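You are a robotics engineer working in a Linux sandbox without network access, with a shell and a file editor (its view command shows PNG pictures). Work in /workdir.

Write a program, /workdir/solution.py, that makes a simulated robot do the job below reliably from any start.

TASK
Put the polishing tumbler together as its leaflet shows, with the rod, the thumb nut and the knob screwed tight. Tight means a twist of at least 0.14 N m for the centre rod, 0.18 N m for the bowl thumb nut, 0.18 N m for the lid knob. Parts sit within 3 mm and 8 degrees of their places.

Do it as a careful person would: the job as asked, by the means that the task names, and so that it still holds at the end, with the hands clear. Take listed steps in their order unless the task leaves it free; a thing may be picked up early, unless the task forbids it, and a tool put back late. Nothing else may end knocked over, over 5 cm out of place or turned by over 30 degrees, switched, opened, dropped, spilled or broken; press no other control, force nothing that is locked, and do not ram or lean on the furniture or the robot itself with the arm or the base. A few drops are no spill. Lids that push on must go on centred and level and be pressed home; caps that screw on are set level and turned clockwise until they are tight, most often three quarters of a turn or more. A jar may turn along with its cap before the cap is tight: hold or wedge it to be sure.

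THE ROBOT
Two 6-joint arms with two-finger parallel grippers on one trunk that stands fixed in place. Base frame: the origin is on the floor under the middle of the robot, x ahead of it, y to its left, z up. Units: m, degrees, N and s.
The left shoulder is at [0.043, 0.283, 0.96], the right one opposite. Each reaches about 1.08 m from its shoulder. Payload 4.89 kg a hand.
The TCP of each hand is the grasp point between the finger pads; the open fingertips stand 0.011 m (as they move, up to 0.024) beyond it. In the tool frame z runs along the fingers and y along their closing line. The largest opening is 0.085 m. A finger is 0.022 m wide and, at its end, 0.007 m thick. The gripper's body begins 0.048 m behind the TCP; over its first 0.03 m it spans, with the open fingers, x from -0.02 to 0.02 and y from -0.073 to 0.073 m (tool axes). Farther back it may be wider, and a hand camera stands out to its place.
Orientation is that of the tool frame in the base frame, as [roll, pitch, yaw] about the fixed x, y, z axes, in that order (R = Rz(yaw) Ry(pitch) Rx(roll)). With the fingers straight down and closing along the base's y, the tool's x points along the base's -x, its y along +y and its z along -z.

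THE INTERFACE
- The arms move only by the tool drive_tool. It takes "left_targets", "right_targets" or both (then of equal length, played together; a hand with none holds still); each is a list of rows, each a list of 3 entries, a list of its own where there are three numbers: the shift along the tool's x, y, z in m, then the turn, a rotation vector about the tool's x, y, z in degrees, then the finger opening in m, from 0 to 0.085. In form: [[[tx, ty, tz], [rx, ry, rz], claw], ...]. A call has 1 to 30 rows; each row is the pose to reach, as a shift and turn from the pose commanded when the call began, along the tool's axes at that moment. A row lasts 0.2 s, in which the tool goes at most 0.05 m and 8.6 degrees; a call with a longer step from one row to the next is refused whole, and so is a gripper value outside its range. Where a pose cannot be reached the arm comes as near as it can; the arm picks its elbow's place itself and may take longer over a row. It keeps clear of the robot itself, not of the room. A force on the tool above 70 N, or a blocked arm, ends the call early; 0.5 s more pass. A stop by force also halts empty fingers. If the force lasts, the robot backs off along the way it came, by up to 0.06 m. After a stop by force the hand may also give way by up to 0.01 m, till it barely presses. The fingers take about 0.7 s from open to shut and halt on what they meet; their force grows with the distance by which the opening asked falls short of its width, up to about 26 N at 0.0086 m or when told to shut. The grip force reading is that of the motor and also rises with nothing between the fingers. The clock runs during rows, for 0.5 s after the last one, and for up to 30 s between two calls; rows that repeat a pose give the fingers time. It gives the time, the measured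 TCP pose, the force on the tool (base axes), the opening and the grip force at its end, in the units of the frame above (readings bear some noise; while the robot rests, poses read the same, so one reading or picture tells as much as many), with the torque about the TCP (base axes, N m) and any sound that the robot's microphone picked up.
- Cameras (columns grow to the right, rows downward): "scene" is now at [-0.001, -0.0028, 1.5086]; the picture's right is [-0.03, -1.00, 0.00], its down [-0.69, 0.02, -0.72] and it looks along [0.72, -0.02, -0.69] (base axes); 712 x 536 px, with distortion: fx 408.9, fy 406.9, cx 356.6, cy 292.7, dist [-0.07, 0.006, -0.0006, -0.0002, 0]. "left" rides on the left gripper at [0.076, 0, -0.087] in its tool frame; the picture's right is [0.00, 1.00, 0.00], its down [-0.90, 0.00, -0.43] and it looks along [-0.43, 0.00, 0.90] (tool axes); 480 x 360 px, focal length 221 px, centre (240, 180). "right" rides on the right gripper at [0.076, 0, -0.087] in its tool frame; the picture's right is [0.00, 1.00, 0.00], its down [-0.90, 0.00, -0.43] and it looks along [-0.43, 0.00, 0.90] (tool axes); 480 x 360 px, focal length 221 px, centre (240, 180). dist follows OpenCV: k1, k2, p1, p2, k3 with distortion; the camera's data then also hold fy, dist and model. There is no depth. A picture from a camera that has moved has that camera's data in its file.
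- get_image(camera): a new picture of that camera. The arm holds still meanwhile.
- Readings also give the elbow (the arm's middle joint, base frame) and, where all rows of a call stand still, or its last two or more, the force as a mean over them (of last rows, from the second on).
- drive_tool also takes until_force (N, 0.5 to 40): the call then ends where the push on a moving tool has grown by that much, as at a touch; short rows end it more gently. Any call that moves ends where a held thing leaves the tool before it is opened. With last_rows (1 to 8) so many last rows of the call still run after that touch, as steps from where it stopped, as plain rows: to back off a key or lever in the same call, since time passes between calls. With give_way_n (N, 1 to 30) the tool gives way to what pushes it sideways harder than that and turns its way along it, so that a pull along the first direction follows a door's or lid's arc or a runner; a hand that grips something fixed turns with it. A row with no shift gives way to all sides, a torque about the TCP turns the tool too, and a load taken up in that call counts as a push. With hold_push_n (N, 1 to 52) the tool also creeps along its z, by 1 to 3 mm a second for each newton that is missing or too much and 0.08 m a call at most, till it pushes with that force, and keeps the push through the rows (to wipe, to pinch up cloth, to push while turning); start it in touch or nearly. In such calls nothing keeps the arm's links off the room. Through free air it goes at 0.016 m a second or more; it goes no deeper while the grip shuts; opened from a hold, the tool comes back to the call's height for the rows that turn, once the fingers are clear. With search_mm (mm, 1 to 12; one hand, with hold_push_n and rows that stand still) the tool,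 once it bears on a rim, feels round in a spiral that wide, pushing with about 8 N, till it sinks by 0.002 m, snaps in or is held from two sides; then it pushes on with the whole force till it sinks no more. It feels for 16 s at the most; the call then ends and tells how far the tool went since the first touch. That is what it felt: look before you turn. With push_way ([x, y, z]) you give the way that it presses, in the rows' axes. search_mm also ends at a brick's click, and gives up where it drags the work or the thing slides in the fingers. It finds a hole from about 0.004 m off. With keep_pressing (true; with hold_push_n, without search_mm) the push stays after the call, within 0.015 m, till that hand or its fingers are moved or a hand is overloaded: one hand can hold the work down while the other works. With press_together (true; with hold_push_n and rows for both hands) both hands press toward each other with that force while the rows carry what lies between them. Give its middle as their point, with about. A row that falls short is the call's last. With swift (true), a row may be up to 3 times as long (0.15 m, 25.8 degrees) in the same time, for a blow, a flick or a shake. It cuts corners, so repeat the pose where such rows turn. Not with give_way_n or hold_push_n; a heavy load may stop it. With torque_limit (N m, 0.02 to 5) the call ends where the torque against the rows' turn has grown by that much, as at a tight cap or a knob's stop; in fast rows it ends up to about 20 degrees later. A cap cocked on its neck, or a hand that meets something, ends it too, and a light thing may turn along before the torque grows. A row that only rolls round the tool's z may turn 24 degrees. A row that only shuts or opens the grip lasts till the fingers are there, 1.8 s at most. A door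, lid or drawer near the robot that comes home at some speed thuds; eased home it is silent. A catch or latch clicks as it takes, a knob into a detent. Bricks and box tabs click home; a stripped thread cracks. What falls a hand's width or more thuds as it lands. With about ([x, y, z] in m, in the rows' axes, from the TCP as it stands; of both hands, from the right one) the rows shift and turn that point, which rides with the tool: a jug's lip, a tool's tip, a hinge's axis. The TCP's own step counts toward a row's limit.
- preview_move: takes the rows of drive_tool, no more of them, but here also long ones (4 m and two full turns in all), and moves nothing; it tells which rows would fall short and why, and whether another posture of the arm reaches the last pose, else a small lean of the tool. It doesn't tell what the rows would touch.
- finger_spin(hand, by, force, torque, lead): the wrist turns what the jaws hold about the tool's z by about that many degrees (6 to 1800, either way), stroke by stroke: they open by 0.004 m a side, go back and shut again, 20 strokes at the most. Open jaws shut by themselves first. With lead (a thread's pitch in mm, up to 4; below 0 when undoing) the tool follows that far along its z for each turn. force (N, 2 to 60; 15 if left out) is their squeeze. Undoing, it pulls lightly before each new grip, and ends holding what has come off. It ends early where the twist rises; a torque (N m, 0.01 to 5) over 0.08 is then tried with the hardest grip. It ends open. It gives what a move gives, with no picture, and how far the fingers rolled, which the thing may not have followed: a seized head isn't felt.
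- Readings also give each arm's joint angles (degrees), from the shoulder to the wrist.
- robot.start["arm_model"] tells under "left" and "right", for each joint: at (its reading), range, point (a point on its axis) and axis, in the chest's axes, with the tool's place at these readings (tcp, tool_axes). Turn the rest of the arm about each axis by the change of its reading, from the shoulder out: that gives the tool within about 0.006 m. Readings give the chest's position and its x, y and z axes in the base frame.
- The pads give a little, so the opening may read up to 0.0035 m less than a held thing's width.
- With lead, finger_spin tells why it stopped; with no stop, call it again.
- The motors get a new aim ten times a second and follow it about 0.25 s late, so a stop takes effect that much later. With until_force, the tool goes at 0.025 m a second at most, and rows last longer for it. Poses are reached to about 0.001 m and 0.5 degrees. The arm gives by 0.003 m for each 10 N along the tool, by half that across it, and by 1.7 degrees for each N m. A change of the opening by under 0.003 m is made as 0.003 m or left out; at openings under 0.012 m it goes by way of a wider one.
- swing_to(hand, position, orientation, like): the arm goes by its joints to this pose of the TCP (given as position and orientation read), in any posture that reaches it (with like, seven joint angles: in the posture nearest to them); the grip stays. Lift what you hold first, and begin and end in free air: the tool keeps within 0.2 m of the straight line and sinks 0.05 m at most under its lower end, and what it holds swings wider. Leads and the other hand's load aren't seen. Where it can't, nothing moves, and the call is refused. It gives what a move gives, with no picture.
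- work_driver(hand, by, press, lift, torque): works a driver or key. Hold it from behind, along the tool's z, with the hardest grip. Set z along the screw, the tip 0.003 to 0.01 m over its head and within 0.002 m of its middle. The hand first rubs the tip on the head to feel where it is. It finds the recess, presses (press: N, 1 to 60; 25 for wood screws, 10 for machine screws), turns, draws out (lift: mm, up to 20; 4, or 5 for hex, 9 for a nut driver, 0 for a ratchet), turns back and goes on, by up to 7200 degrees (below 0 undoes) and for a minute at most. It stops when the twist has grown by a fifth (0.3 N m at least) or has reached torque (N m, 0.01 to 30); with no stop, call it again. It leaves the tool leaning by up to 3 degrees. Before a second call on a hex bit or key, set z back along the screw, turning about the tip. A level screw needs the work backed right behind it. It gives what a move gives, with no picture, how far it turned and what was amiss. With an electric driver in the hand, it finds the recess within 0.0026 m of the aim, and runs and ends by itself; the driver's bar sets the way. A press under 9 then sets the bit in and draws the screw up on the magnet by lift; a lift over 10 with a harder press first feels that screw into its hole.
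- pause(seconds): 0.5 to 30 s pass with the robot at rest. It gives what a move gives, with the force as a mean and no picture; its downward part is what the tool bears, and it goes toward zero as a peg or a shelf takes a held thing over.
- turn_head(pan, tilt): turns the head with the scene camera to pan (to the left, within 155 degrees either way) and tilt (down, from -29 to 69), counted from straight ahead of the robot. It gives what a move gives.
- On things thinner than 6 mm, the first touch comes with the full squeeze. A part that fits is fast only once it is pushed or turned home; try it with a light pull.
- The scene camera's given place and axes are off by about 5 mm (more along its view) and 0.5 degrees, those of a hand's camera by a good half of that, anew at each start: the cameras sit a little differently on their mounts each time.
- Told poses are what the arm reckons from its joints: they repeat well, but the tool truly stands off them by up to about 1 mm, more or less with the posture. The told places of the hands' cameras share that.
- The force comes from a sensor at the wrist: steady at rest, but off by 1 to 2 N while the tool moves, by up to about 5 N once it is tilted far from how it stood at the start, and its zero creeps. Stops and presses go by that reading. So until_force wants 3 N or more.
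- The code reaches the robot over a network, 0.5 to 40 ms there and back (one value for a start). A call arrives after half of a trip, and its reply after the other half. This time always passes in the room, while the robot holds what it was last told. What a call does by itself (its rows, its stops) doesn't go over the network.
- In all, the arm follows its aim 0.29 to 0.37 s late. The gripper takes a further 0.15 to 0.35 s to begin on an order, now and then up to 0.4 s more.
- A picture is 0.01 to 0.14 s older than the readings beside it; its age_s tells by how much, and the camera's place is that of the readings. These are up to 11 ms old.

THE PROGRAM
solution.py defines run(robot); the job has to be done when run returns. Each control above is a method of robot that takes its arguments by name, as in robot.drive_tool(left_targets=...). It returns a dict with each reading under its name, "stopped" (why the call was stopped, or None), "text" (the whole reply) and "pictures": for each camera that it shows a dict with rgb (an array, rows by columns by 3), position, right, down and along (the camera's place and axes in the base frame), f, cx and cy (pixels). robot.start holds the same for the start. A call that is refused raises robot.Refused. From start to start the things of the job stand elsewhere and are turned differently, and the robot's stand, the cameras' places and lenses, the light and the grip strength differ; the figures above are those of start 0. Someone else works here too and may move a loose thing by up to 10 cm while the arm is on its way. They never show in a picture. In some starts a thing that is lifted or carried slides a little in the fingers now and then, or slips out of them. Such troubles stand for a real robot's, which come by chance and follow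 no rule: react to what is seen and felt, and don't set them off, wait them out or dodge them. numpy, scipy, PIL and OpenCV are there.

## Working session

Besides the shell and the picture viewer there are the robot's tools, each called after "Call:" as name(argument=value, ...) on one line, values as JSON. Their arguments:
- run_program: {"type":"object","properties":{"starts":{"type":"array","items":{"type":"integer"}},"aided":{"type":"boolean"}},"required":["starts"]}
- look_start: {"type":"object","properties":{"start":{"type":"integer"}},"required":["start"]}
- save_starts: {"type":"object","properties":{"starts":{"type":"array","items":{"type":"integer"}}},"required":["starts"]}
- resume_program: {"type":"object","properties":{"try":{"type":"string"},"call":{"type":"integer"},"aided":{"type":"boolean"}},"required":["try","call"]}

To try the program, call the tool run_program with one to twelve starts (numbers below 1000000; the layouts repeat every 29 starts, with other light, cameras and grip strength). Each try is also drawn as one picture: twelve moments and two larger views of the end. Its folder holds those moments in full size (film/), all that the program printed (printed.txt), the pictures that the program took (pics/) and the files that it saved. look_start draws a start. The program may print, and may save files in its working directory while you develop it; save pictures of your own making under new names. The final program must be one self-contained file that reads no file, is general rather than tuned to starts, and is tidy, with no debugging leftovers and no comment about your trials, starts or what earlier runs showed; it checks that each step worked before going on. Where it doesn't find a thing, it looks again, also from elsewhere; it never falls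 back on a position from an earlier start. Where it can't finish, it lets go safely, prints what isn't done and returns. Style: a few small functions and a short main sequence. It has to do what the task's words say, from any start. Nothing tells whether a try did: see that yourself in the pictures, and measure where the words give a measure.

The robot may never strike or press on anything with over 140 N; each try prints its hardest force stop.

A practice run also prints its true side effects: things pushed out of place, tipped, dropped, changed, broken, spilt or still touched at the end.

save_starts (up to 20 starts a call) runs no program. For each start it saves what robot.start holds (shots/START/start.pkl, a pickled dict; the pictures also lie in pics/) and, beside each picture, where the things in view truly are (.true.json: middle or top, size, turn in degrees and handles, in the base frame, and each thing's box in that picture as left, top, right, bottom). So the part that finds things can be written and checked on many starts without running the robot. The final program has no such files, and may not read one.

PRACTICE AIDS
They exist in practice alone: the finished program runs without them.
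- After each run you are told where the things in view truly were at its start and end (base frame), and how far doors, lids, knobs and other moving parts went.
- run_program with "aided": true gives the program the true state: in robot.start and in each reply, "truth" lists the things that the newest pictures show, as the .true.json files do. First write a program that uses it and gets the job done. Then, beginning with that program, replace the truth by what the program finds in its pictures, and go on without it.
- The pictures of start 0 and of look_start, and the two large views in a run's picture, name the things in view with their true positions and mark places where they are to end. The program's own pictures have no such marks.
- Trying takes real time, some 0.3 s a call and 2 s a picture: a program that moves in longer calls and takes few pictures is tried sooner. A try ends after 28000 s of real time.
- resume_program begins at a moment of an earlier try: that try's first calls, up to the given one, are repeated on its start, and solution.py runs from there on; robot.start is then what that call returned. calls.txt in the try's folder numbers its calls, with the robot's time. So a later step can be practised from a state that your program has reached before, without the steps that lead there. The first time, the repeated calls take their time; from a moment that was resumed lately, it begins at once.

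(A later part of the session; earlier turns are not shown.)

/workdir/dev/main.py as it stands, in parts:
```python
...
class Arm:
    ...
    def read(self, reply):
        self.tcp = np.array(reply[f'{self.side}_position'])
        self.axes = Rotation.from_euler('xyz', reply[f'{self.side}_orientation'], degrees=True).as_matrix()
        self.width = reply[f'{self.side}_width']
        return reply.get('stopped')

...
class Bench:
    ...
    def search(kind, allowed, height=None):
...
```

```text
truly, at the start (base frame, m): tumbler base middle [0.822, -0.04, 0.771], turned -92.0 degrees; coil spring middle [0.775, 0.167, 0.763], turned -16.0 degrees; coil spring middle [0.628, 0.146, 0.763], turned 62.0 degrees; coil spring middle [0.728, 0.095, 0.755], turned -124.0 degrees; coil spring middle [0.827, 0.082, 0.748], turned 179.0 degrees; motor plate middle [0.865, 0.27, 0.792], turned -90.0 degrees; rubber cushion middle [0.695, 0.27, 0.762], turned -90.0 degrees; tumbler bowl middle [0.876, -0.244, 0.783], turned -90.0 degrees; tumbler lid middle [0.696, -0.244, 0.76], turned -90.0 degrees; lid washer middle [0.656, -0.389, 0.758], turned -90.0 degrees; centre rod middle [1.026, -0.368, 0.752], turned 135.0 degrees; bowl thumb nut middle [0.779, -0.416, 0.755], turned 177.0 degrees; lid knob middle [0.727, -0.374, 0.757], turned -162.0 degrees; bowl board middle [0.786, -0.294, 0.754], turned -90.0 degrees; spring board middle [0.78, 0.23, 0.752], turned -90.0 degrees
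truly, at the end (base frame, m): tumbler base middle [0.822, -0.04, 0.771], turned -92.0 degrees; coil spring middle [0.786, -0.002, 0.805], turned 65.0 degrees; motor plate middle [0.821, -0.041, 0.814], turned -92.0 degrees; rubber cushion middle [0.822, -0.043, 0.827], turned -107.0 degrees; tumbler bowl middle [0.876, -0.244, 0.783], turned -90.0 degrees; tumbler lid middle [0.696, -0.244, 0.76], turned -90.0 degrees; lid washer middle [0.656, -0.389, 0.758], turned -90.0 degrees; centre rod middle [0.791, -0.03, 0.873], turned 85.0 degrees; bowl thumb nut middle [0.779, -0.416, 0.755], turned 177.0 degrees; lid knob middle [0.727, -0.374, 0.757], turned -162.0 degrees
                                                                                                                                                                                                                                                                                                                                                                                                                                                                                                                                                                                                                                                                                                                                                                                                                                                                                                                                                                                                                                                                                                                                                                                                                                                                                                                                                                                                                                                                                                                                                                                                                                                                                                                                                                                    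                                                                                                                                                                                                                                                                                                                                                                                                                                                                                                                                                                                                                                                                                                                                   
SUM t=925 real=1049 s1x4 p1 c1 T6:DROP T6:not where wasx2 T6:fingers missed

start 94: the program ran to its end; ended at 989 s after 455 calls; force stops 0; side effects: none; picture: runs/027_start94/film.png
truly, at the start (base frame, m): tumbler base middle [0.871, -0.008, 0.771], turned -81.0 degrees; coil spring middle [0.753, 0.115, 0.763], turned -157.0 degrees; coil spring middle [0.834, 0.254, 0.763], turned -108.0 degrees; coil spring middle [0.683, 0.12, 0.763], turned 4.0 degrees; coil spring middle [0.841, 0.156, 0.763], turned 165.0 degrees; motor plate middle [0.923, 0.277, 0.792], turned -90.0 degrees; rubber cushion middle [0.753, 0.277, 0.762], turned -90.0 degrees; tumbler bowl middle [0.925, -0.23, 0.783], turned -90.0 degrees; tumbler lid middle [0.745, -0.23, 0.76], turned -90.0 degrees; lid washer middle [0.705, -0.375, 0.758], turned -90.0 degrees; centre rod middle [0.983, -0.351, 0.76], turned 89.0 degrees; bowl thumb nut middle [0.871, -0.349, 0.755], turned 54.0 degrees; lid knob middle [0.873, -0.423, 0.754], turned 70.0 degrees; spring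 board middle [0.838, 0.237, 0.752], turned -90.0 degrees; bowl board middle [0.835, -0.28, 0.754], turned -90.0 degrees
truly, at the end (base frame, m): tumbler base middle [0.839, -0.021, 0.771], turned -83.0 degrees; coil spring middle [0.797, 0.011, 0.805], turned -118.0 degrees; coil spring middle [0.807, -0.062, 0.805], turned 81.0 degrees; coil spring middle [0.871, 0.021, 0.805], turned 141.0 degrees; motor plate middle [0.839, -0.021, 0.814], turned -171.0 degrees; rubber cushion middle [0.836, -0.002, 0.851], turned -103.0 degrees; tumbler bowl middle [1.044, -0.463, 0.775], turned -120.0 degrees; tumbler lid middle [0.745, -0.23, 0.76], turned -90.0 degrees; lid washer middle [0.705, -0.375, 0.758], turned -90.0 degrees; centre rod middle [0.983, -0.351, 0.76], turned 89.0 degrees; bowl thumb nut middle [0.871, -0.349, 0.755], turned 54.0 degrees; lid knob middle [0.873, -0.423, 0.754], turned 70.0 degrees
                                                                                                                                                                                                                                                                                                                                                                                                                                                                                                                                                                                                                                                                                                                                                                                                                                                                                                                                                                                                                                                                                                                                                                                                                                                                                                                                                                                                                                                                                                                           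                                                                                                                                                                                                                                                                                                                                                                                                                                                                                                                                                                                                                                                                                                                                                                                                                                                                                                                                                                             
SUM t=989 real=1063 s0x2 s-0 T3:DROP s0 T4:DROP p-0 T5:DROP T5:not where was T5:not seenx3

start 95: the program ran to its end; ended at 949 s after 456 calls; force stops 0; side effects: none; picture: runs/027_start95/film.png
truly, at the start (base frame, m): tumbler base middle [0.852, -0.088, 0.771], turned -81.0 degrees; coil spring middle [0.706, 0.047, 0.748], turned 4.0 degrees; coil spring middle [0.76, 0.042, 0.755], turned -34.0 degrees; coil spring middle [0.803, 0.135, 0.763], turned 124.0 degrees; coil spring middle [0.846, 0.059, 0.748], turned -170.0 degrees; motor plate middle [0.871, 0.255, 0.792], turned -84.0 degrees; rubber cushion middle [0.702, 0.238, 0.762], turned -84.0 degrees; tumbler bowl middle [0.875, -0.28, 0.783], turned -90.0 degrees; tumbler lid middle [0.695, -0.28, 0.76], turned -90.0 degrees; lid washer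 middle [0.655, -0.425, 0.758], turned -90.0 degrees; centre rod middle [1.01, -0.421, 0.752], turned 27.0 degrees; bowl thumb nut middle [0.714, -0.384, 0.755], turned 91.0 degrees; lid knob middle [0.763, -0.43, 0.757], turned 66.0 degrees; spring board middle [0.791, 0.207, 0.752], turned -84.0 degrees; bowl board middle [0.785, -0.33, 0.754], turned -90.0 degrees
truly, at the end (base frame, m): tumbler base middle [0.852, -0.088, 0.771], turned -81.0 degrees; coil spring middle [0.822, -0.131, 0.805], turned 170.0 degrees; coil spring middle [0.81, -0.058, 0.805], turned 131.0 degrees; motor plate middle [0.853, -0.089, 0.814], turned -81.0 degrees; rubber cushion middle [0.835, -0.055, 0.842], turned -105.0 degrees; tumbler bowl middle [0.875, -0.28, 0.783], turned -90.0 degrees; tumbler lid middle [0.695, -0.28, 0.76], turned -90.0 degrees; lid washer middle [0.655, -0.425, 0.758], turned -90.0 degrees; centre rod middle [1.01, -0.421, 0.752], turned 27.0 degrees; bowl thumb nut middle [0.714, -0.384, 0.755], turned 91.0 degrees; lid knob middle [0.763, -0.43, 0.757], turned 66.0 degrees
                                                                                                                                                                                                                                                                                                                                                                                                                                                                                                                                                                                                                                                                                                                                                                                                                                                                                                                                                                                                                                                                                                                                                                                                                                                                                                                                      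                                                                                                                                                                                                                                                                                                                                                                                                                                                                                                                                                                                                                                                                                                                                                                                                                                                                                                                                                                                                                                                                                                               
SUM t=949 real=997 s-0x2 T2:held thing left  s0 T3:DROP s-0 T4:DROP p-0 T5:DROP T5:not seenx2 T5:no hand gets at T5:not where was T5:not seen

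start 96: the program ran to its end; ended at 1537 s after 634 calls; force stops 0; side effects: none; picture: runs/027_start96/film.png
truly, at the start (base frame, m): tumbler base middle [0.743, -0.041, 0.771], turned -89.0 degrees; coil spring middle [0.804, 0.172, 0.763], turned 19.0 degrees; coil spring middle [0.736, 0.138, 0.763], turned -72.0 degrees; coil spring middle [0.796, 0.123, 0.763], turned 51.0 degrees; coil spring middle [0.843, 0.092, 0.755], turned -76.0 degrees; motor plate middle [0.88, 0.284, 0.792], turned -90.0 degrees; rubber cushion middle [0.71, 0.283, 0.762], turned -90.0 degrees; tumbler bowl middle [0.878, -0.244, 0.783], turned -93.0 degrees; tumbler lid middle [0.698, -0.236, 0.76], turned -93.0 degrees; lid washer middle [0.651, -0.379, 0.758], turned -93.0 degrees; centre rod middle [0.966, -0.409, 0.752], turned -131.0 degrees; bowl thumb nut middle [0.874, -0.411, 0.755], turned 38.0 degrees; lid knob middle [0.769, -0.361, 0.757], turned 156.0 degrees; bowl board middle [0.786, -0.29, 0.754], turned -93.0 degrees; spring board middle [0.795, 0.243, 0.752], turned -90.0 degrees
truly, at the end (base frame, m): tumbler base middle [0.743, -0.041, 0.771], turned -89.0 degrees; coil spring middle [0.706, -0.005, 0.805], turned 5.0 degrees; coil spring middle [0.707, -0.079, 0.805], turned -99.0 degrees; motor plate middle [0.762, -0.035, 0.828], turned -105.0 degrees; rubber cushion middle [0.769, -0.036, 0.839], turned 93.0 degrees; tumbler bowl middle [0.821, -0.027, 0.917], turned 120.0 degrees; tumbler lid middle [0.698, -0.236, 0.76], turned -93.0 degrees; lid washer middle [0.651, -0.379, 0.758], turned -93.0 degrees; centre rod middle [0.797, -0.032, 0.897], turned -112.0 degrees; bowl thumb nut middle [0.874, -0.411,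 0.755], turned 38.0 degrees; lid knob middle [0.769, -0.361, 0.757], turned 156.0 degrees
                                                                                                                                                                                                                                                                                                                                                                                                                                                                                                                                                                                                                                                                                                                                                                                                                                                                                                                                                                                                                                                                                                                                                                                                                                                                                                                                                                                                                                                                                                                                                                                                                                                                                                                                                                                                                                                                                                                                                                                                                                                                                                                                                                                                                                                                                                                                                                                                     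                                                  
SUM t=1537 real=1879 s1x3 T3:fingers missed s1 p-0 T5:DROP T5:fingers met some T5:not where was c1 T6:DROP r0 T7:DROP T7:tumbler not wherx5

start 97: the program ran to its end; ended at 1448 s after 600 calls; force stops 1, the hardest at 97 N; side effects: none; picture: runs/027_start97/film.png
truly, at the start (base frame, m): tumbler base middle [0.777, -0.017, 0.771], turned -87.0 degrees; coil spring middle [0.798, 0.107, 0.763], turned 97.0 degrees; coil spring middle [0.775, 0.174, 0.763], turned 149.0 degrees; coil spring middle [0.757, 0.078, 0.748], turned -4.0 degrees; coil spring middle [0.86, 0.145, 0.763], turned -90.0 degrees; motor plate middle [0.865, 0.27, 0.792], turned -90.0 degrees; rubber cushion middle [0.695, 0.27, 0.762], turned -90.0 degrees; tumbler bowl middle [0.875, -0.23, 0.783], turned -90.0 degrees; tumbler lid middle [0.659, -0.232, 0.76], turned 35.0 degrees; lid washer middle [0.655, -0.375, 0.758], turned -90.0 degrees; centre rod middle [0.928, -0.373, 0.76], turned -83.0 degrees; bowl thumb nut middle [0.839, -0.363, 0.755], turned 30.0 degrees; lid knob middle [0.748, -0.411, 0.757], turned 121.0 degrees; bowl board middle [0.785, -0.28, 0.754], turned -90.0 degrees; spring board middle [0.78, 0.23, 0.752], turned -90.0 degrees
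truly, at the end (base frame, m): tumbler base middle [0.777, -0.017, 0.771], turned -87.0 degrees; motor plate middle [0.776, -0.015, 0.814], turned -87.0 degrees; tumbler bowl middle [0.776, -0.015, 0.864], turned -137.0 degrees; tumbler lid middle [0.659, -0.232, 0.76], turned 34.0 degrees; lid washer middle [0.655, -0.375, 0.758], turned -90.0 degrees; centre rod middle [0.776, -0.015, 0.892], turned -91.0 degrees; lid knob middle [0.748, -0.411, 0.757], turned 121.0 degrees
                                                                                                                                                                                                                                                                                                                                                                                                                                                                                                                                                                                                                                                                                                                                                                                                                                                                                                                                                                                                                                                                                                                                                                                                                                                                                                                                                                                                                                                                                                                                                                                                                                                                                                                                                                                                                                                                                                                                                                                           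                                                                                                                                                                                                                                                                                                                                                                                                                                                                       
SUM t=1448 real=1647 s-0x4 p-0 c-0 r-1 T7:DROP T7:not where was T7:no hand gets at T7:force tool passe b-0 T8:DROP T8:not seenx5

start 98: the program ran to its end; ended at 749 s after 365 calls; force stops 0; side effects: none; picture: runs/027_start98/film.png
truly, at the start (base frame, m): tumbler base middle [0.801, -0.031, 0.771], turned -99.0 degrees; coil spring middle [0.852, 0.166, 0.763], turned 94.0 degrees; coil spring middle [0.693, 0.101, 0.763], turned 165.0 degrees; coil spring middle [0.835, 0.368, 0.755], turned -75.0 degrees; coil spring middle [0.77, 0.073, 0.748], turned -1.0 degrees; motor plate middle [0.922, 0.258, 0.792], turned -91.0 degrees; rubber cushion middle [0.752, 0.261, 0.762], turned -91.0 degrees; tumbler bowl middle [0.925, -0.23, 0.783], turned -90.0 degrees; tumbler lid middle [0.745, -0.23, 0.76], turned -90.0 degrees; lid washer middle [0.705, -0.375, 0.758], turned -90.0 degrees; centre rod middle [1.004, -0.4, 0.752], turned 171.0 degrees; bowl thumb nut middle [0.836, -0.393, 0.755], turned -66.0 degrees; lid knob middle [0.772, -0.356, 0.757], turned -146.0 degrees; bowl board middle [0.835, -0.28, 0.754], turned -90.0 degrees
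truly, at the end (base frame, m): tumbler base middle [0.801, -0.031, 0.771], turned -99.0 degrees; coil spring middle [0.759, -0.062, 0.805], turned -5.0 degrees; coil spring middle [0.77, 0.011, 0.805], turned 156.0 degrees; coil spring middle [0.843, 0.0, 0.805], turned -144.0 degrees; coil spring middle [0.954, -0.128, 0.748], turned 132.0 degrees; motor plate middle [0.922, 0.258, 0.792], turned -91.0 degrees; rubber cushion middle [0.752, 0.261, 0.762], turned -91.0 degrees; tumbler bowl middle [0.925, -0.23, 0.783], turned -90.0 degrees; tumbler lid middle [0.745, -0.23, 0.76], turned -90.0 degrees; lid washer middle [0.705, -0.375, 0.758], turned -90.0 degrees; centre rod middle [1.004, -0.4, 0.752], turned 171.0 degrees; bowl thumb nut middle [0.836, -0.393, 0.755], turned -66.0 degrees; lid knob middle [0.772, -0.356, 0.757], turned -146.0 degrees
                                                                                                                                                                                                                                                                                                                                                                                                                                                                                                                                                                                                                                                                                                                                                                                                                                                                                                                                                                                                                                                                                                                                                                                                                                                                                                                                                                                                                                                                                                                                                                                         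                                                                                                                                                                                                                                                                                                                                                                                                                                                                                                                                                                                                                                                                                                                                                                                                                                                                          
SUM t=749 real=750 T0:fingers missed s-0x2 s0 T3:DROP T3:no hand gets atx2 T3:not where was T3:no hand gets at T3:not where was

start 99: the program ran to its end; ended at 734 s after 354 calls; force stops 0; side effects: none; picture: runs/027_start99/film.png
truly, at the start (base frame, m): tumbler base middle [0.802, -0.085, 0.771], turned -84.0 degrees; coil spring middle [0.764, 0.089, 0.763], turned -93.0 degrees; coil spring middle [0.804, 0.087, 0.763], turned -117.0 degrees; coil spring middle [0.681, 0.054, 0.748], turned 4.0 degrees; coil spring middle [0.856, 0.123, 0.763], turned -89.0 degrees; motor plate middle [0.858, 0.248, 0.792], turned -89.0 degrees; rubber cushion middle [0.688, 0.244, 0.762], turned -89.0 degrees; tumbler bowl middle [0.875, -0.28, 0.783], turned -90.0 degrees; tumbler lid middle [0.653, -0.313, 0.76], turned 173.0 degrees; lid washer middle [0.655, -0.425, 0.758], turned -90.0 degrees; centre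 rod middle [1.065, -0.369, 0.752], turned 27.0 degrees; bowl thumb nut middle [0.841, -0.459, 0.755], turned 59.0 degrees; lid knob middle [0.74, -0.46, 0.757], turned -108.0 degrees; spring board middle [0.774, 0.206, 0.752], turned -89.0 degrees; bowl board middle [0.785, -0.33, 0.754], turned -90.0 degrees
truly, at the end (base frame, m): tumbler base middle [0.802, -0.085, 0.771], turned -84.0 degrees; coil spring middle [0.835, -0.044, 0.805], turned -116.0 degrees; coil spring middle [0.844, -0.118, 0.805], turned -168.0 degrees; coil spring middle [0.837, -0.18, 0.748], turned 112.0 degrees; coil spring middle [0.761, -0.053, 0.805], turned -31.0 degrees; motor plate middle [0.858, 0.248, 0.792], turned -89.0 degrees; rubber cushion middle [0.688, 0.244, 0.762], turned -89.0 degrees; tumbler bowl middle [0.875, -0.28, 0.783], turned -90.0 degrees; tumbler lid middle [0.653, -0.313, 0.76], turned 173.0 degrees; lid washer middle [0.655, -0.425, 0.758], turned -90.0 degrees; centre rod middle [1.065, -0.369, 0.752], turned 27.0 degrees; bowl thumb nut middle [0.841, -0.459, 0.755], turned 59.0 degrees; lid knob middle [0.74, -0.46, 0.757], turned -108.0 degrees
                                                                                                                                                                                                                                                                                                                                                                                                                                                                                                                                                                                                                                                                                                                                                                                                                                                                                                                                                                                                                                                                                                                                                                                                                                                            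                                                                                                                                                                                                                                                                                                                                                                                                                                                                                                                                                                                                                                                                                                                                                                                                                                                                                                                                                                                                                                                                                                                                                                                                       
SUM t=734 real=776 T0:fingers missed s0x3 T3:DROP T3:fingers met somex2 T3:no hand gets at T3:fingers met some T3:not where was
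```

```bash
cd /workdir/runs; grep -l "held thing left\|slipped out" */printed.txt | while read f; do echo "== $f"; grep -n -B4 -A0 "TROUBLE.*\(held thing\|slipped out\)" $f | cut -c1-200 | grep -v "^--" | grep -v "pick tool\|inspect"; done
```

```text
== 010_start0/printed.txt
== 010_start2/printed.txt
== 013_start7/printed.txt
40-[ 215 #101]   gripped w 18.0 [841.1 156.4  44.4]
41-[ 216 #102]       l drive_tool [] [840.5 156.5 149.6] F [0.4, 0.2, 0.1] w 0.0 stopped in row 4 (left hand): the held thing left the tool
42:[ 216 #102] TROUBLE stopped in row 4 (left hand): the held thing left the tool; the commanded pose is now the measured one
== 013_start9/printed.txt
17-[  79 #35]   gripped w 16.8 [840.7  93.3  38.7]
18-[  80 #36]       r drive_tool [] [840.3  93.4 131.2] F [0.1, 0.4, -0.8] w 0.0 stopped in row 4 (right hand): the held thing left the tool
19:[  80 #36] TROUBLE stopped in row 4 (right hand): the held thing left the tool; the commanded pose is now the measured one
70-[ 316 #149]   gripped w 16.8 [815.4 146.7  33.5]
71-[ 318 #150]       l drive_tool [] [815.5 146.9 148.7] F [-2.6, 0.6, -0.4] w 0.0 stopped in row 5 (left hand): the held thing left the tool
72:[ 318 #150] TROUBLE stopped in row 5 (left hand): the held thing left the tool; the commanded pose is now the measured one
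== 014_start11/printed.txt
18-[  94 #43]   gripped w 17.0 [834.  368.3  37. ]
19-[  96 #44]       l drive_tool [] [834.3 368.5 162.9] F [1.1, 0.5, 0.1] w 0.0 heard: thud | stopped in row 5 (left hand): the held thing left the tool
20:[  96 #44] TROUBLE stopped in row 5 (left hand): the held thing left the tool; the commanded pose is now the measured one
== 020_start33/printed.txt
29-[ 119 #60]   gripped w 16.7 [ 797.7 -441.5   45.7]
30-[ 122 #62]       r drive_tool [] [ 699.9 -441.6  148.9] F [0.3, -0.2, 0.0] w 0.0 heard: thud | stopped in row 4 (right hand): the held thing left the tool
31:[ 122 #62] TROUBLE stopped in row 4 (right hand): the held thing left the tool; the commanded pose is now the measured one
191-[ 994 #442]   gripped w 24.8 [ 449.1 -853.1   49.2]
192-[ 996 #443]       r drive_tool [] [ 449.  -852.9  192.5] F [0.3, 0.2, -0.5] w 0.0 heard: thud | stopped in row 6 (right hand): the held thing left the tool
193:[ 996 #443] TROUBLE stopped in row 6 (right hand): the held thing left the tool; the commanded pose is now the measured one
== 020_start41/printed.txt
104-[ 529 #244]   gripped w 25.2 [1046.5 -342.6   30.8]
105-[ 532 #246]       r drive_tool [] [ 965.8 -359.8  151.4] F [0.7, -0.1, 0.0] w 0.0 heard: thud | stopped in row 6 (right hand): the held thing left the tool
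106:[ 532 #246] TROUBLE stopped in row 6 (right hand): the held thing left the tool; the commanded pose is now the measured one
== 024_start61/printed.txt
57-[ 278 #131]   gripped w 16.8 [730.  108.3  46.7]
58-[ 282 #133]       l drive_tool [] [875.9 -57.8 147.4] F [-0.7, 0.8, -0.3] w 0.0 heard: thud | stopped in row 8 (left hand): the held thing left the tool
59:[ 282 #133] TROUBLE stopped in row 8 (left hand): the held thing left the tool; the commanded pose is now the measured one
== 024_start63/printed.txt
98-[ 470 #218]   gripped w 32.0 [912.3 270.   90.4]
99-[ 471 #219]       l drive_tool [] [912.3 270.1 192.2] F [-0.8, 0.4, -0.1] w 0.0 stopped in row 4 (left hand): the held thing left the tool
100:[ 471 #219] TROUBLE stopped in row 4 (left hand): the held thing left the tool; the commanded pose is now the measured one
224-[1517 #517]   gripped w 34.0 [ 773.2 -426.7   37. ]
225-[1519 #518]       r drive_tool [] [ 773.  -426.5  254.9] F [0.1, -0.9, -0.8] w 0.0 heard: thud | stopped in row 8 (right hand): the held thing left the tool
226:[1519 #518] TROUBLE stopped in row 8 (right hand): the held thing left the tool; the commanded pose is now the measured one
== 024_start64/printed.txt
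188-[1290 #415]   gripped w 33.1 [ 727.1 -374.8   34.2]
189-[1295 #417]       r drive_tool [] [ 801.8 -115.3  253.6] F [-0.4, -0.4, -0.3] w 4.3 heard: thud | stopped in row 8 (right hand): the held thing left the tool
190:[1295 #417] TROUBLE stopped in row 8 (right hand): the held thing left the tool; the commanded pose is now the measured one
== 024_start69/printed.txt
85-[ 430 #189]   gripped w 32.0 [923.7 258.7  89.5]
86-[ 431 #190]       l drive_tool [] [923.  258.8 192.6] F [0.0, -1.4, -1.1] w 0.0 stopped in row 4 (left hand): the held thing left the tool
87:[ 431 #190] TROUBLE stopped in row 4 (left hand): the held thing left the tool; the commanded pose is now the measured one
164-[1014 #381]   gripped w 27.7 [ 836.1 -393.1   34.9]
165-[1016 #382]       r drive_tool [] [ 836.5 -393.8  152.5] F [0.1, 0.6, -1.4] w 0.0 stopped in row 4 (right hand): the held thing left the tool
166:[1016 #382] TROUBLE stopped in row 4 (right hand): the held thing left the tool; the commanded pose is now the measured one
== 024_start71/printed.txt
176-[1247 #410]   gripped w 34.0 [ 815.3 -456.4   35.5]
177-[1252 #412]       r drive_tool [] [ 845.7 -246.8  253.5] F [-0.6, -0.5, -0.1] w 0.0 heard: thud | stopped in row 7 (right hand): the held thing left the tool
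178:[1252 #412] TROUBLE stopped in row 7 (right hand): the held thing left the tool; the commanded pose is now the measured one
== 027_start92/printed.txt
143-[ 847 #329]   gripped w 28.1 [ 921.4 -393.1   35.1]
144-[ 849 #330]       r drive_tool [] [ 921.4 -393.7  253.5] F [-0.8, 0.1, -0.6] w 0.0 heard: thud | stopped in row 8 (right hand): the held thing left the tool
145:[ 849 #330] TROUBLE stopped in row 8 (right hand): the held thing left the tool; the commanded pose is now the measured one
== 027_start95/printed.txt
45-[ 178 #91]   gripped w 16.9 [704.2  60.4  26.4]
46-[ 180 #92]       r drive_tool [] [705.1  60.1 142.1] F [-2.8, 1.0, -0.3] w 0.0 stopped in row 4 (right hand): the held thing left the tool
47:[ 180 #92] TROUBLE stopped in row 4 (right hand): the held thing left the tool; the commanded pose is now the measured one
```

```bash
cd /workdir/runs; grep -n -B14 -A3 "TROUBLE the motor plate did not" 027_start89/printed.txt | grep -v survey | cut -c1-230 | head -60; grep -n -A14 "inspect right motor plate" 027_start89/printed.txt | tail -16 | cut -c1-230
```

```text
76-[ 311 #157]   in hand motor plate at [ 550.5 -529.4   91.4] tilt 0 hd 13 turn 9.6 sc 0.97 | ERR [ 0.6 -0.4  9.9] tilt 1 turn 5 tool tilt 0 yaw -32 w 31.7
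77-[ 316 #158]       r drive_tool ['until_force'] [ 551.5 -531.   129.3] F [-0.4, 0.3, -1.8] w 31.7 stopped in row 26 (right hand): touch
78-[ 317 #159]       r drive_tool ['until_force'] [ 551.1 -530.5  129.3] F [0.0, 0.2, -1.9] w 31.7 stopped in row 3 (right hand): touch
79-[ 317 #159]   lowered [ 0.1 -0.1 17.9]
80-[ 324 #160]       r drive_tool ['hold_push_n', 'search_mm', 'push_way'] [ 553.2 -531.   123.1] F [-0.2, 0.1, -2.4] w 31.7 the right tool went since the first touch: [0.0021, -0.0005, -0.0061] | stopped in row 5 (right hand): it
81-[ 325 #161]       r drive_tool ['until_force'] [ 553.2 -530.8  123. ] F [-0.3, 0.3, -2.3] w 31.7 stopped in row 3 (right hand): touch
82-[ 326 #162]       r drive_tool ['until_force'] [ 553.2 -530.7  122.9] F [-0.6, 0.0, -2.2] w 31.7 stopped in row 3 (right hand): touch
83-[ 338 #163]       r drive_tool ['hold_push_n', 'search_mm', 'push_way'] [ 551.2 -532.6  121.7] F [-0.2, 1.0, -2.6] w 31.7 the right tool went since the first touch: [-0.0019, -0.0018, -0.0014] | stopped in row 5 (right hand): i
84-[ 339 #164]       r drive_tool ['until_force'] [ 551.4 -532.4  121.5] F [0.7, 0.4, -2.6] w 31.7 stopped in row 3 (right hand): touch
85-[ 340 #165]       r drive_tool ['until_force'] [ 552.1 -532.1  121.5] F [-0.2, 0.1, -2.2] w 31.7 stopped in row 3 (right hand): touch
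86-[ 346 #169]   in hand motor plate at [ 842.  -386.9   27.8] tilt 0 hd -90 turn 86.1 sc 0.97 | ERR [ 0.  -0.  13.3] tilt 0 turn 81 tool tilt 0 yaw -45 w 31.7
87-[ 348 #170]       r drive_tool ['until_force'] [ 842.9 -387.5  103. ] F [-0.3, -0.3, -2.3] w 31.7 stopped in row 6 (right hand): touch
88-[ 349 #171]       r drive_tool ['until_force'] [ 842.9 -387.5  103. ] F [-0.2, -0.4, -1.9] w 31.7 stopped in row 3 (right hand): touch
89-[ 349 #171]   lowered [ 0.8 -0.3 13.6]
90:[ 351 #173] TROUBLE the motor plate did not go home
91-motor plate: the motor plate did not go home
--
105-[ 430 #212]   in hand motor plate at [ 550.6 -531.1   91.7] tilt 0 hd 138 turn 9.3 sc 0.96 | ERR [ 0.5 -1.   7.2] tilt 1 turn 12 tool tilt 0 yaw -41 w 31.7
106-[ 436 #213]       r drive_tool ['until_force'] [ 550.5 -530.3  126.1] F [-0.3, -0.1, -2.3] w 31.7 stopped in row 27 (right hand): touch
107-[ 437 #214]       r drive_tool ['until_force'] [ 550.6 -530.2  125.8] F [-0.8, -0.1, -2.1] w 31.7 stopped in row 3 (right hand): touch
108-[ 437 #214]   lowered [-0.2  0.3 14.7]
109-[ 441 #215]       r drive_tool ['hold_push_n', 'search_mm', 'push_way'] [ 550.9 -530.5  118. ] F [0.0, 0.2, -1.7] w 31.7 the right tool went since the first touch: [0.0002, -0.0003, -0.0073] | stopped in row 5 (right hand): it
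110-[ 442 #216]       r drive_tool ['until_force'] [ 551.  -530.5  118. ] F [-0.1, 0.0, -2.1] w 31.7 stopped in row 3 (right hand): touch
111-[ 443 #217]       r drive_tool ['until_force'] [ 551.  -530.5  118. ] F [-0.6, 0.0, -2.4] w 31.7 stopped in row 3 (right hand): touch
112-[ 460 #218]       r drive_tool ['hold_push_n', 'search_mm', 'push_way'] [ 550.5 -532.6  118.5] F [0.4, 7.9, 1.1] w 31.7 the right tool went since the first touch: [-0.0005, -0.0022, 0.0002]
113-[ 461 #219]       r drive_tool ['until_force'] [ 550.5 -532.8  118.6] F [0.6, 4.6, -2.0] w 31.7 stopped in row 3 (right hand): touch
114-[ 462 #220]       r drive_tool ['until_force'] [ 550.5 -532.9  118.7] F [0.7, 4.8, -1.7] w 31.7 stopped in row 2 (right hand): touch
115-[ 469 #224]   in hand motor plate at [ 842.4 -388.    28.2] tilt 0 hd 120 turn 81.4 sc 0.96 | ERR [0.3 0.2 6.7] tilt 1 turn 83 tool tilt 0 yaw 30 w 31.7
116-[ 472 #225]       r drive_tool ['until_force'] [ 842.1 -387.1   96.7] F [0.1, -0.5, -2.4] w 31.7 stopped in row 10 (right hand): touch
117-[ 473 #226]       r drive_tool ['until_force'] [ 842.1 -387.2   96.7] F [-0.1, -0.1, -2.1] w 31.7 stopped in row 3 (right hand): touch
118-[ 473 #226]   lowered [-0.4 -0.1  7.6]
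119:[ 476 #228] TROUBLE the motor plate did not go home
120-motor plate: the motor plate did not go home
--
131:[ 534 #259] inspect right motor plate at [ 843.  -386.7    8. ] tilt 0 hd 0 turn 84.2 sc 0.97 | ERR [-0.  -0.7  0.5] tilt 0 turn 84
132-[ 534 #259]   pick tool tilt 0 roll -82 width 32 open 44 bite 15.0 cost 80
133-[ 547 #263]   gripped w 32.0 [ 842.9 -386.9   89.1]
134-[ 552 #267]   in hand motor plate at [ 550.3 -529.3   92.3] tilt 0 hd -108 turn 9.5 sc 0.97 | ERR [ 0.2  0.5 -0.2] tilt 0 turn 9 tool tilt 0 yaw 0 w 32.0
135-[ 560 #269]       r drive_tool ['until_force'] [ 550.8 -530.5  111.2] F [-0.1, -0.4, -2.4] w 32.0 stopped in row 5 (right hand): touch
136-[ 562 #270]       r drive_tool ['until_force'] [ 550.7 -530.4  111.2] F [0.1, -0.1, -1.8] w 32.0 stopped in row 4 (right hand): touch
137-[ 562 #270]   lowered [ 0.2 -0.   0.1]
138-[ 562 #270]   inserted [ 0.2 -0.   0.1]
139-[ 568 #274]       r drive_tool ['until_force'] [ 550.7 -530.3  131.2] F [-0.2, -0.7, 1.0] w 16.3 stopped in row 12 (right hand): touch
140-[ 569 #275]       r drive_tool ['until_force'] [ 550.7 -530.3  131.2] F [-0.2, -0.6, 0.8] w 16.3 stopped in row 3 (right hand): touch
141-[ 569 #275]   FELT motor plate 0.0
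142-[ 569 #276]   seat motor plate at [ 550.7 -530.4   30. ] tilt 0 hd 0 turn 9.5 sc 0.00 | ERR [-0.3  0.6  0.5] tilt 0 turn 9
143-[ 586 #284]   lies true True motor plate at [ 551.1 -530.9   30. ] tilt 0 hd 0 turn 9.5 sc 0.97 | ERR [0.1 0.1 0.5] tilt 0 turn 9
144-[ 601 #290] gauge right motor plate at [ 551.1 -530.7   30. ] tilt 0 hd 0 turn 9.5 sc 0.00 | ERR [0.1 0.3 0.5] tilt 0 turn 9 mount [-0.8 -0.7  4.3 -2.  -0.4 -0.1]
145-[ 616 #297] inspect right cushion at [ 730.4 -259.2   19.8] tilt 0 hd 0 turn 0.0 sc 0.98 | ERR [ 0.4 -0.2 -0.2] tilt 0 turn 86
```

```bash
cd /workdir/runs; for s in 87 98 99; do echo "== $s"; sed -n '/LATE DROP/,$p' 027_start$s/printed.txt | grep -v "survey \(base\|bowl\|lid\|cush\|wash\|thumb\|knob\|centre\)\|gauge" | cut -c1-190 | head -22; done; echo == 97;  sed -n '/LATE DROP/,$p' 027_start97/printed.txt | grep -v "survey \(base\|lid\|cush\|wash\|thumb\|knob\|centre\)" | cut -c1-230 | head -32; ls 027_start87/film
```

```text
== 87
[ 363 #177] LATE DROP 136
[ 367 #179] TROUBLE DROP
motor plate: DROP
[ 396 #199]   survey motor plate at [993.  191.9  88. ] tilt 151 hd -176 turn 0.0 sc 0.81
[ 458 #218] inspect left motor plate at [941.5 188.6  10.7] tilt 29 hd 3 turn 69.0 sc 0.91 | ERR [-7.8 -1.2  1.6] tilt 151 turn 78
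[ 475 #224] inspect left motor plate at [992.6 191.4  88. ] tilt 151 hd -177 turn 18.5 sc 0.87 | ERR [ 0.1 -0.7  1.1] tilt 151 turn 78
[ 475 #224] TROUBLE no hand gets at the motor plate
motor plate: no hand gets at the motor plate
[ 506 #242]   survey motor plate at [992.9 191.6  88. ] tilt 151 hd -177 turn 0.0 sc 0.79
[ 566 #261] inspect left motor plate at [941.5 188.9  10.7] tilt 29 hd 2 turn 77.0 sc 0.85 | ERR [-7.8 -1.1  1.6] tilt 151 turn 78
[ 584 #267] inspect left motor plate at [941.4 188.8  10.8] tilt 30 hd 3 turn 75.8 sc 0.86 | ERR [-7.8 -1.1  1.6] tilt 151 turn 78
[ 584 #267] TROUBLE no hand gets at the motor plate
motor plate: no hand gets at the motor plate
[ 615 #285]   survey motor plate at [993.  191.3  88. ] tilt 151 hd -177 turn 0.0 sc 0.80
[ 673 #304] inspect left motor plate at [941.6 189.   10.7] tilt 29 hd 3 turn 71.5 sc 0.87 | ERR [-7.8 -1.1  1.6] tilt 151 turn 78
[ 691 #310] inspect left motor plate at [941.7 188.9  10.7] tilt 29 hd 3 turn 75.8 sc 0.86 | ERR [-7.7 -1.   1.6] tilt 151 turn 78
[ 691 #310] TROUBLE no hand gets at the motor plate
motor plate: no hand gets at the motor plate
[ 719 #328]   survey motor plate at [904.9 198.5   8. ] tilt 0 hd 0 turn 0.0 sc 0.47
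[ 769 #347] inspect left motor plate at [941.9 188.7  10.7] tilt 29 hd 3 turn 38.2 sc 0.89 | ERR [-7.5 -1.2  1.6] tilt 151 turn 78
[ 792 #353] inspect left motor plate at [941.5 188.6  10.8] tilt 29 hd 3 turn 45.0 sc 0.85 | ERR [-7.7 -1.1  1.6] tilt 151 turn 78
[ 792 #353] TROUBLE no hand gets at the motor plate
== 98
[ 345 #174] LATE DROP 45
[ 348 #176] TROUBLE DROP
spring: DROP
[ 376 #196]   survey motor plate at [922.8 257.9   8. ] tilt 0 hd 0 turn 0.0 sc 0.81
[ 376 #196]   survey spring at [ 963.4 -119.3    8.5] tilt 90 hd -144 turn 0.0 sc 0.61
[ 409 #208] inspect right spring at [ 964.4 -118.6    8.5] tilt 90 hd -139 turn 0.0 sc 0.65 | ERR [-0.9 -0.4  0.5] tilt 90 turn 87
[ 424 #214] inspect right spring at [ 964.3 -118.8    8.5] tilt 90 hd -139 turn 0.0 sc 0.66 | ERR [-1.1 -0.6  0.5] tilt 90 turn 87
[ 424 #214] TROUBLE no hand gets at the spring
spring: no hand gets at the spring
[ 454 #232]   survey motor plate at [922.4 258.3   8. ] tilt 0 hd 0 turn 0.0 sc 0.83
[ 454 #232]   survey spring at [ 964.2 -118.7    8.5] tilt 90 hd -137 turn 0.0 sc 0.80
[ 486 #244] inspect right spring at [ 964.7 -118.7    8.5] tilt 90 hd -140 turn 0.0 sc 0.61 | ERR [-0.8 -0.4  0.5] tilt 90 turn 87
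[ 501 #250] inspect right spring at [ 964.6 -118.9    8.5] tilt 90 hd -139 turn 0.0 sc 0.61 | ERR [-0.7 -0.7  0.5] tilt 90 turn 87
[ 501 #250] TROUBLE no hand gets at the spring
spring: no hand gets at the spring
[ 528 #268]   survey motor plate at [922.8 258.4   8. ] tilt 0 hd 0 turn 0.0 sc 0.84
[ 528 #268]   survey spring at [1087.8   59.6    2.4] tilt 0 hd 0 turn 0.0 sc 0.41
[ 582 #288] TROUBLE the spring is not where it was
spring: the spring is not where it was
[ 611 #307]   survey motor plate at [922.3 258.1   8. ] tilt 0 hd 0 turn 0.0 sc 0.81
[ 611 #307]   survey spring at [ 964.4 -119.     8.5] tilt 90 hd -141 turn 0.0 sc 0.61
[ 642 #319] inspect right spring at [ 941.8 -138.5    8.5] tilt 90 hd 41 turn 0.0 sc 0.68 | ERR [-0.9 -0.7  0.5] tilt 90 turn 87
== 99
[ 336 #166] LATE DROP 13
[ 339 #168] TROUBLE DROP
spring: DROP
[ 371 #189]   survey motor plate at [858.1 248.5   8. ] tilt 0 hd 0 turn 0.0 sc 0.83
[ 371 #189]   survey spring at [ 821.8 -186.     8.5] tilt 90 hd 29 turn 0.0 sc 0.51
[ 404 #201] inspect right spring at [ 849.4 -173.5    8.5] tilt 90 hd -153 turn 0.0 sc 0.46 | ERR [-1.  -0.4  0.5] tilt 90 turn 67
[ 420 #207] inspect right spring at [ 849.4 -173.2    8.5] tilt 90 hd -154 turn 0.0 sc 0.47 | ERR [-1.1  0.1  0.5] tilt 90 turn 67
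[ 420 #207]   pick tool tilt 0 roll 72 width 30 open 42 bite 7.0 cost 91
[ 433 #210]       r drive_tool ['until_force'] [ 833.9 -174.5   29.9] F [-0.8, -0.1, 1.2] w 42.4 stopped in row 12 (right hand): touch
[ 434 #211]       r drive_tool ['until_force'] [ 833.9 -174.5   29.9] F [0.2, 0.5, 1.3] w 42.4 stopped in row 2 (right hand): touch
[ 434 #211] TROUBLE the fingers met something on their way to the spring
spring: the fingers met something on their way to the spring
[ 464 #231]   survey motor plate at [857.9 248.    8. ] tilt 0 hd 0 turn 0.0 sc 0.83
[ 464 #231]   survey spring at [ 848.3 -171.9    8.5] tilt 90 hd -151 turn 0.0 sc 0.49
[ 497 #243] inspect right spring at [ 822.2 -186.3    8.5] tilt 90 hd 27 turn 0.0 sc 0.44 | ERR [-1.4  0.4  0.5] tilt 90 turn 67
[ 497 #243]   pick tool tilt 0 roll -108 width 30 open 42 bite 7.0 cost 99
[ 509 #246]       r drive_tool ['until_force'] [ 833.6 -174.5   29.9] F [-0.1, -0.2, 0.9] w 42.0 stopped in row 12 (right hand): touch
[ 510 #247]       r drive_tool ['until_force'] [ 833.3 -174.5   30. ] F [0.3, 0.3, 1.6] w 42.0 stopped in row 2 (right hand): touch
[ 510 #247] TROUBLE the fingers met something on their way to the spring
spring: the fingers met something on their way to the spring
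[ 540 #267]   survey motor plate at [858.1 248.6   8. ] tilt 0 hd 0 turn 0.0 sc 0.84
[ 540 #267]   survey spring at [ 823.6 -186.4    8.5] tilt 90 hd 29 turn 0.0 sc 0.54
== 97
[ 796 #304] LATE DROP 128
[ 799 #306] TROUBLE DROP
bowl: DROP
[ 828 #327]   survey bowl at [ 852.5 -165.9   79.8] tilt 87 hd -75 turn 0.0 sc 0.72
[ 850 #333] gauge right motor plate at [776.3 -15.6  30. ] tilt 0 hd 0 turn -41.2 sc 0.00 | ERR [-0.7  0.4  0.5] tilt 0 turn 48 mount [-0.7  4.2  2.7 -3.1 -0.5 -0.1]
[ 864 #340] TROUBLE the bowl is not where it was
bowl: the bowl is not where it was
[ 892 #358]   survey bowl at [ 851.7 -165.7   79.3] tilt 87 hd -74 turn 0.0 sc 0.76
[ 920 #364] gauge right motor plate at [776.5 -15.9  30. ] tilt 0 hd 0 turn -41.2 sc 0.00 | ERR [-0.5  0.1  0.5] tilt 0 turn 48 mount [-0.7  4.2  2.7 -3.1 -0.5 -0.1]
[ 934 #371] inspect right bowl at [ 852.1 -166.    79. ] tilt 87 hd -74 turn 0.0 sc 0.73 | ERR [-0.5  0.3  0.1] tilt 86 turn 9
[ 951 #377] inspect right bowl at [ 851.9 -166.2   79.1] tilt 87 hd -74 turn 0.0 sc 0.73 | ERR [-0.7  0.2  0.1] tilt 86 turn 9
[ 951 #377] TROUBLE no hand gets at the bowl
bowl: no hand gets at the bowl
[ 982 #395]   survey bowl at [ 852.  -165.6   78.7] tilt 86 hd -74 turn 0.0 sc 0.73
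[1009 #401] gauge right motor plate at [776.4 -15.8  30. ] tilt 0 hd 0 turn -41.2 sc 0.00 | ERR [-0.6  0.2  0.5] tilt 0 turn 48 mount [-0.7  4.2  2.7 -3.1 -0.5 -0.1]
[1023 #408] inspect right bowl at [ 851.8 -165.7   78. ] tilt 86 hd -74 turn 0.0 sc 0.63 | ERR [-0.8  0.6 -0.4] tilt 86 turn 9
[1023 #408]   pick tool tilt 56 roll 53 width 44 open 56 bite 6.1 cost 177
[1035 #410]       r drive_tool [] [ 875.3 -229.   165.7] F [-1.3, -0.8, 4.9] w 64.5 stopped in row 4 (right hand): the force on the tool passed its limit at 97 N (the readings are from after the stop)
[1035 #410] TROUBLE stopped in row 4 (right hand): the force on the tool passed its limit at 97 N (the readings are from after the stop); the commanded pose is now the measured one
bowl: stopped in row 4 (right hand): the force on the tool passed its limit at 97 N (the readings are from after the stop); the commanded pose is now the measured one
[1063 #430]   survey bowl at [ 853.2 -135.7    8. ] tilt 0 hd 0 turn 0.0 sc 0.62
[1080 #436] gauge right motor plate at [776.3 -15.4  30. ] tilt 0 hd 0 turn -41.2 sc 0.00 | ERR [ 0.3 -0.4  0.5] tilt 0 turn 48 mount [-0.7  4.2  2.7 -3.1 -0.5 -0.1]
[1095 #443] inspect right bowl at [ 852.7 -144.1    7.8] tilt 9 hd 87 turn 0.0 sc 0.94 | ERR [-0.  -0.7 -0.6] tilt 9 turn 70
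[1095 #443]   pick tool tilt 9 roll -73 width 44 open 56 bite 12.0 cost 69
[1110 #447]   gripped w 44.1 [ 853.2 -135.    69. ]
[1116 #451]   in hand bowl at [775.5 -16.2 207.5] tilt 0 hd 18 turn 18.8 sc 0.94 | ERR [ 0.6 -0.2 -0.5] tilt 0 turn 88 tool tilt 0 yaw 15 w 44.1
[1130 #454]       r drive_tool ['until_force'] [776.1 -15.8 151. ] F [-0.2, -1.0, 1.3] w 44.1 stopped in row 2 (right hand): touch
[1131 #455]       r drive_tool ['until_force'] [775.8 -15.7 151.2] F [0.2, -1.1, 2.0] w 44.1 stopped in row 3 (right hand): touch
[1131 #455]   lowered [-0.1 -0.2  0.3]
[1131 #455]   inserted [-0.1 -0.2  0.3]
[1138 #459]       r drive_tool ['until_force'] [776.8 -15.1 164.7] F [-0.4, -0.5, 1.7] w 22.5 stopped in row 12 (right hand): touch
[1139 #460]       r drive_tool ['until_force'] [776.7 -15.1 164.7] F [-0.3, -0.4, 1.6] w 22.5 stopped in row 4 (right hand): touch
00_0s.png
01_47s.png
02_74s.png
03_122s.png
04_152s.png
05_218s.png
06_277s.png
07_390s.png
08_492s.png
09_688s.png
10_806s.png
11_914s.png
```

```bash
cd /workdir/dev; cat > t31.py <<'E'
# where dropped parts came to lie
import re,glob,sys,numpy as np
for f in sorted(sum([glob.glob(f'/workdir/runs/{a}*/printed.txt') for a in sys.argv[1:]],[])):
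    L=open(f).read().split('\n'); out=[]
    for i,l in enumerate(L):
        if 'TROUBLE' in l and ('held thing' in l or 'DROP' in l or 'slipped' in l):
            kind=L[i+1].split(':')[0]
            vec=lambda s: np.array(re.findall(r'\[\s*(-?[\d.]+)\s+(-?[\d.]+)\s+(-?[\d.]+)\s*\]',s)[0],float)
            at=vec(L[i-1]) if 'held' in l else None
            g=vec([x for x in L[:i] if 'gripped' in x][-1])
            nxt=next((x for x in L[i+2:] if 'inspect' in x and kind in x),None)
            if at is None: continue
            s=kind.split()[-1]+' z%.0f run%.0f'%(at[2],np.linalg.norm((at-g)[:2]))
            if nxt: s+=' ->%s t%s'%((vec(nxt)-g)[:2].astype(int),re.search(r'tilt (\d+)',nxt)[1])
            out.append(s)
    if out: print(f.split('/')[-2],' | '.join(out))
E
python t31.py 01 02; grep -h SUM /workdir/runs/020*/printed.txt | cut -c1-330
```

```text
013_start7 spring z150 run1 ->[-89 -40] t0
013_start9 spring z131 run0 ->[-36  78] t0 | spring z149 run0 ->[ -1 -47] t90
014_start11 spring z163 run0 ->[-141 -267] t0
020_start33 spring z149 run98 ->[-29   1] t0 | rod z192 run0 ->[0 2] t0
020_start41 rod z151 run83 ->[ 2 42] t90
024_start61 spring z147 run221 ->[364 -46] t0
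024_start63 plate z192 run0 ->[2 0] t0 | knob z255 run0 ->[  -8 -149] t0
024_start64 knob z254 run270 ->[ 36 202] t0
024_start69 plate z193 run1 ->[0 0] t0 | nut z152 run1 ->[ 0 -2] t0
024_start71 knob z254 run212 ->[ 22 156] t0
027_start92 nut z254 run1 ->[0 0] t0
027_start95 spring z142 run1 ->[143 -17] t90
SUM t=2811 real=3328 T0:fingers missed s-2 s-1x3 T4:DROP p-1 c-0 r-1 T7:DROP b0 T8:DROP n-0 T9:DROP l1 T10:DROP T10:fingers missedx13
SUM t=1920 real=2778 T0:DROP s0 T1:DROP s0x3 p0 T5:DROP T5:fingers missed c1 T6:DROP r-1 T7:DROP b0 n0 T9:DROP l0 T10:DROP w0 T11:DROP k0
SUM t=1134 real=1257 T0:fingers missed h T0:tumbler not wherx13
SUM t=2563 real=3400 s-0 T1:held thing left  s0 s-0 T3:fingers missed s0 T4:DROP T4:did not go home p0 c0 T6:DROP T6:held thing left  r-1 T7:DROP b-0 n-0 T9:DROP l-0 T10:DROP T10:no hand gets at T10:not where T10:no hand gets at T10:not seen T10:no hand gets at T10:not seen T10:no hand gets at T10:not where T10:no hand gets at T
SUM t=2130 real=2908 s1x2 T2:DROP s1x2 p1 c1 r0 b1 T8:DROP n0 T9:DROP l0 T10:DROP w0 T11:DROP T11:not seenx5 T11:not where was T11:not seen T11:not where was T11:not seenx5
SUM t=1793 real=2711 s0x3 T3:fingers missed s-0 T4:DROP p0 c1 r-0 b0 T8:DROP n0 l0 T10:DROP w0 T11:DROP k0
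SUM t=1347 real=1520 T0:DROP s1x2 s0 T3:no hand gets at T3:not where was T3:no hand gets at T3:not where was T3:no hand gets at T3:not where was T3:no hand gets at T3:not where was T3:no hand gets at T3:not where was T3:no hand gets at T3:not where was T3:no hand gets at T3:not seen
SUM t=1830 real=2673 s0 s-0x3 T4:DROP p-0 T5:DROP c0 T6:DROP r-2 b-1 T8:DROP n-1 T9:DROP l-1 w-1 T11:fingers missed T11:DROP k-1
SUM t=2372 real=3013 s0x4 p0 T5:DROP c0 T6:held thing left  r-1 b0 n0 T9:DROP l1 T10:DROP T10:fingers missedx3 T10:fingers met somex2 T10:fingers missed T10:fingers met some T10:fingers missedx3 T10:fingers met somex2 T10:fingers missed
SUM t=1598 real=1913 s-0x2 s0 s-1 T4:DROP p0 T5:DROP c0 T6:DROP T6:not where wasx4 T6:tumbler not seen T6:not where wasx2 T6:tumbler not seen T6:not where wasx5
SUM t=1657 real=2568 s-1 T1:fingers missed s-0x3 p-0 c-0 r-1 b-0 T8:DROP n-0 l-1 T10:DROP w-1 T11:DROP k-0
SUM t=1617 real=2557 s1 s0 s1 T3:DROP s0 p0 c0 r-0 b0 n0 T9:DROP l0 T10:DROP w0 T11:DROP k0
```

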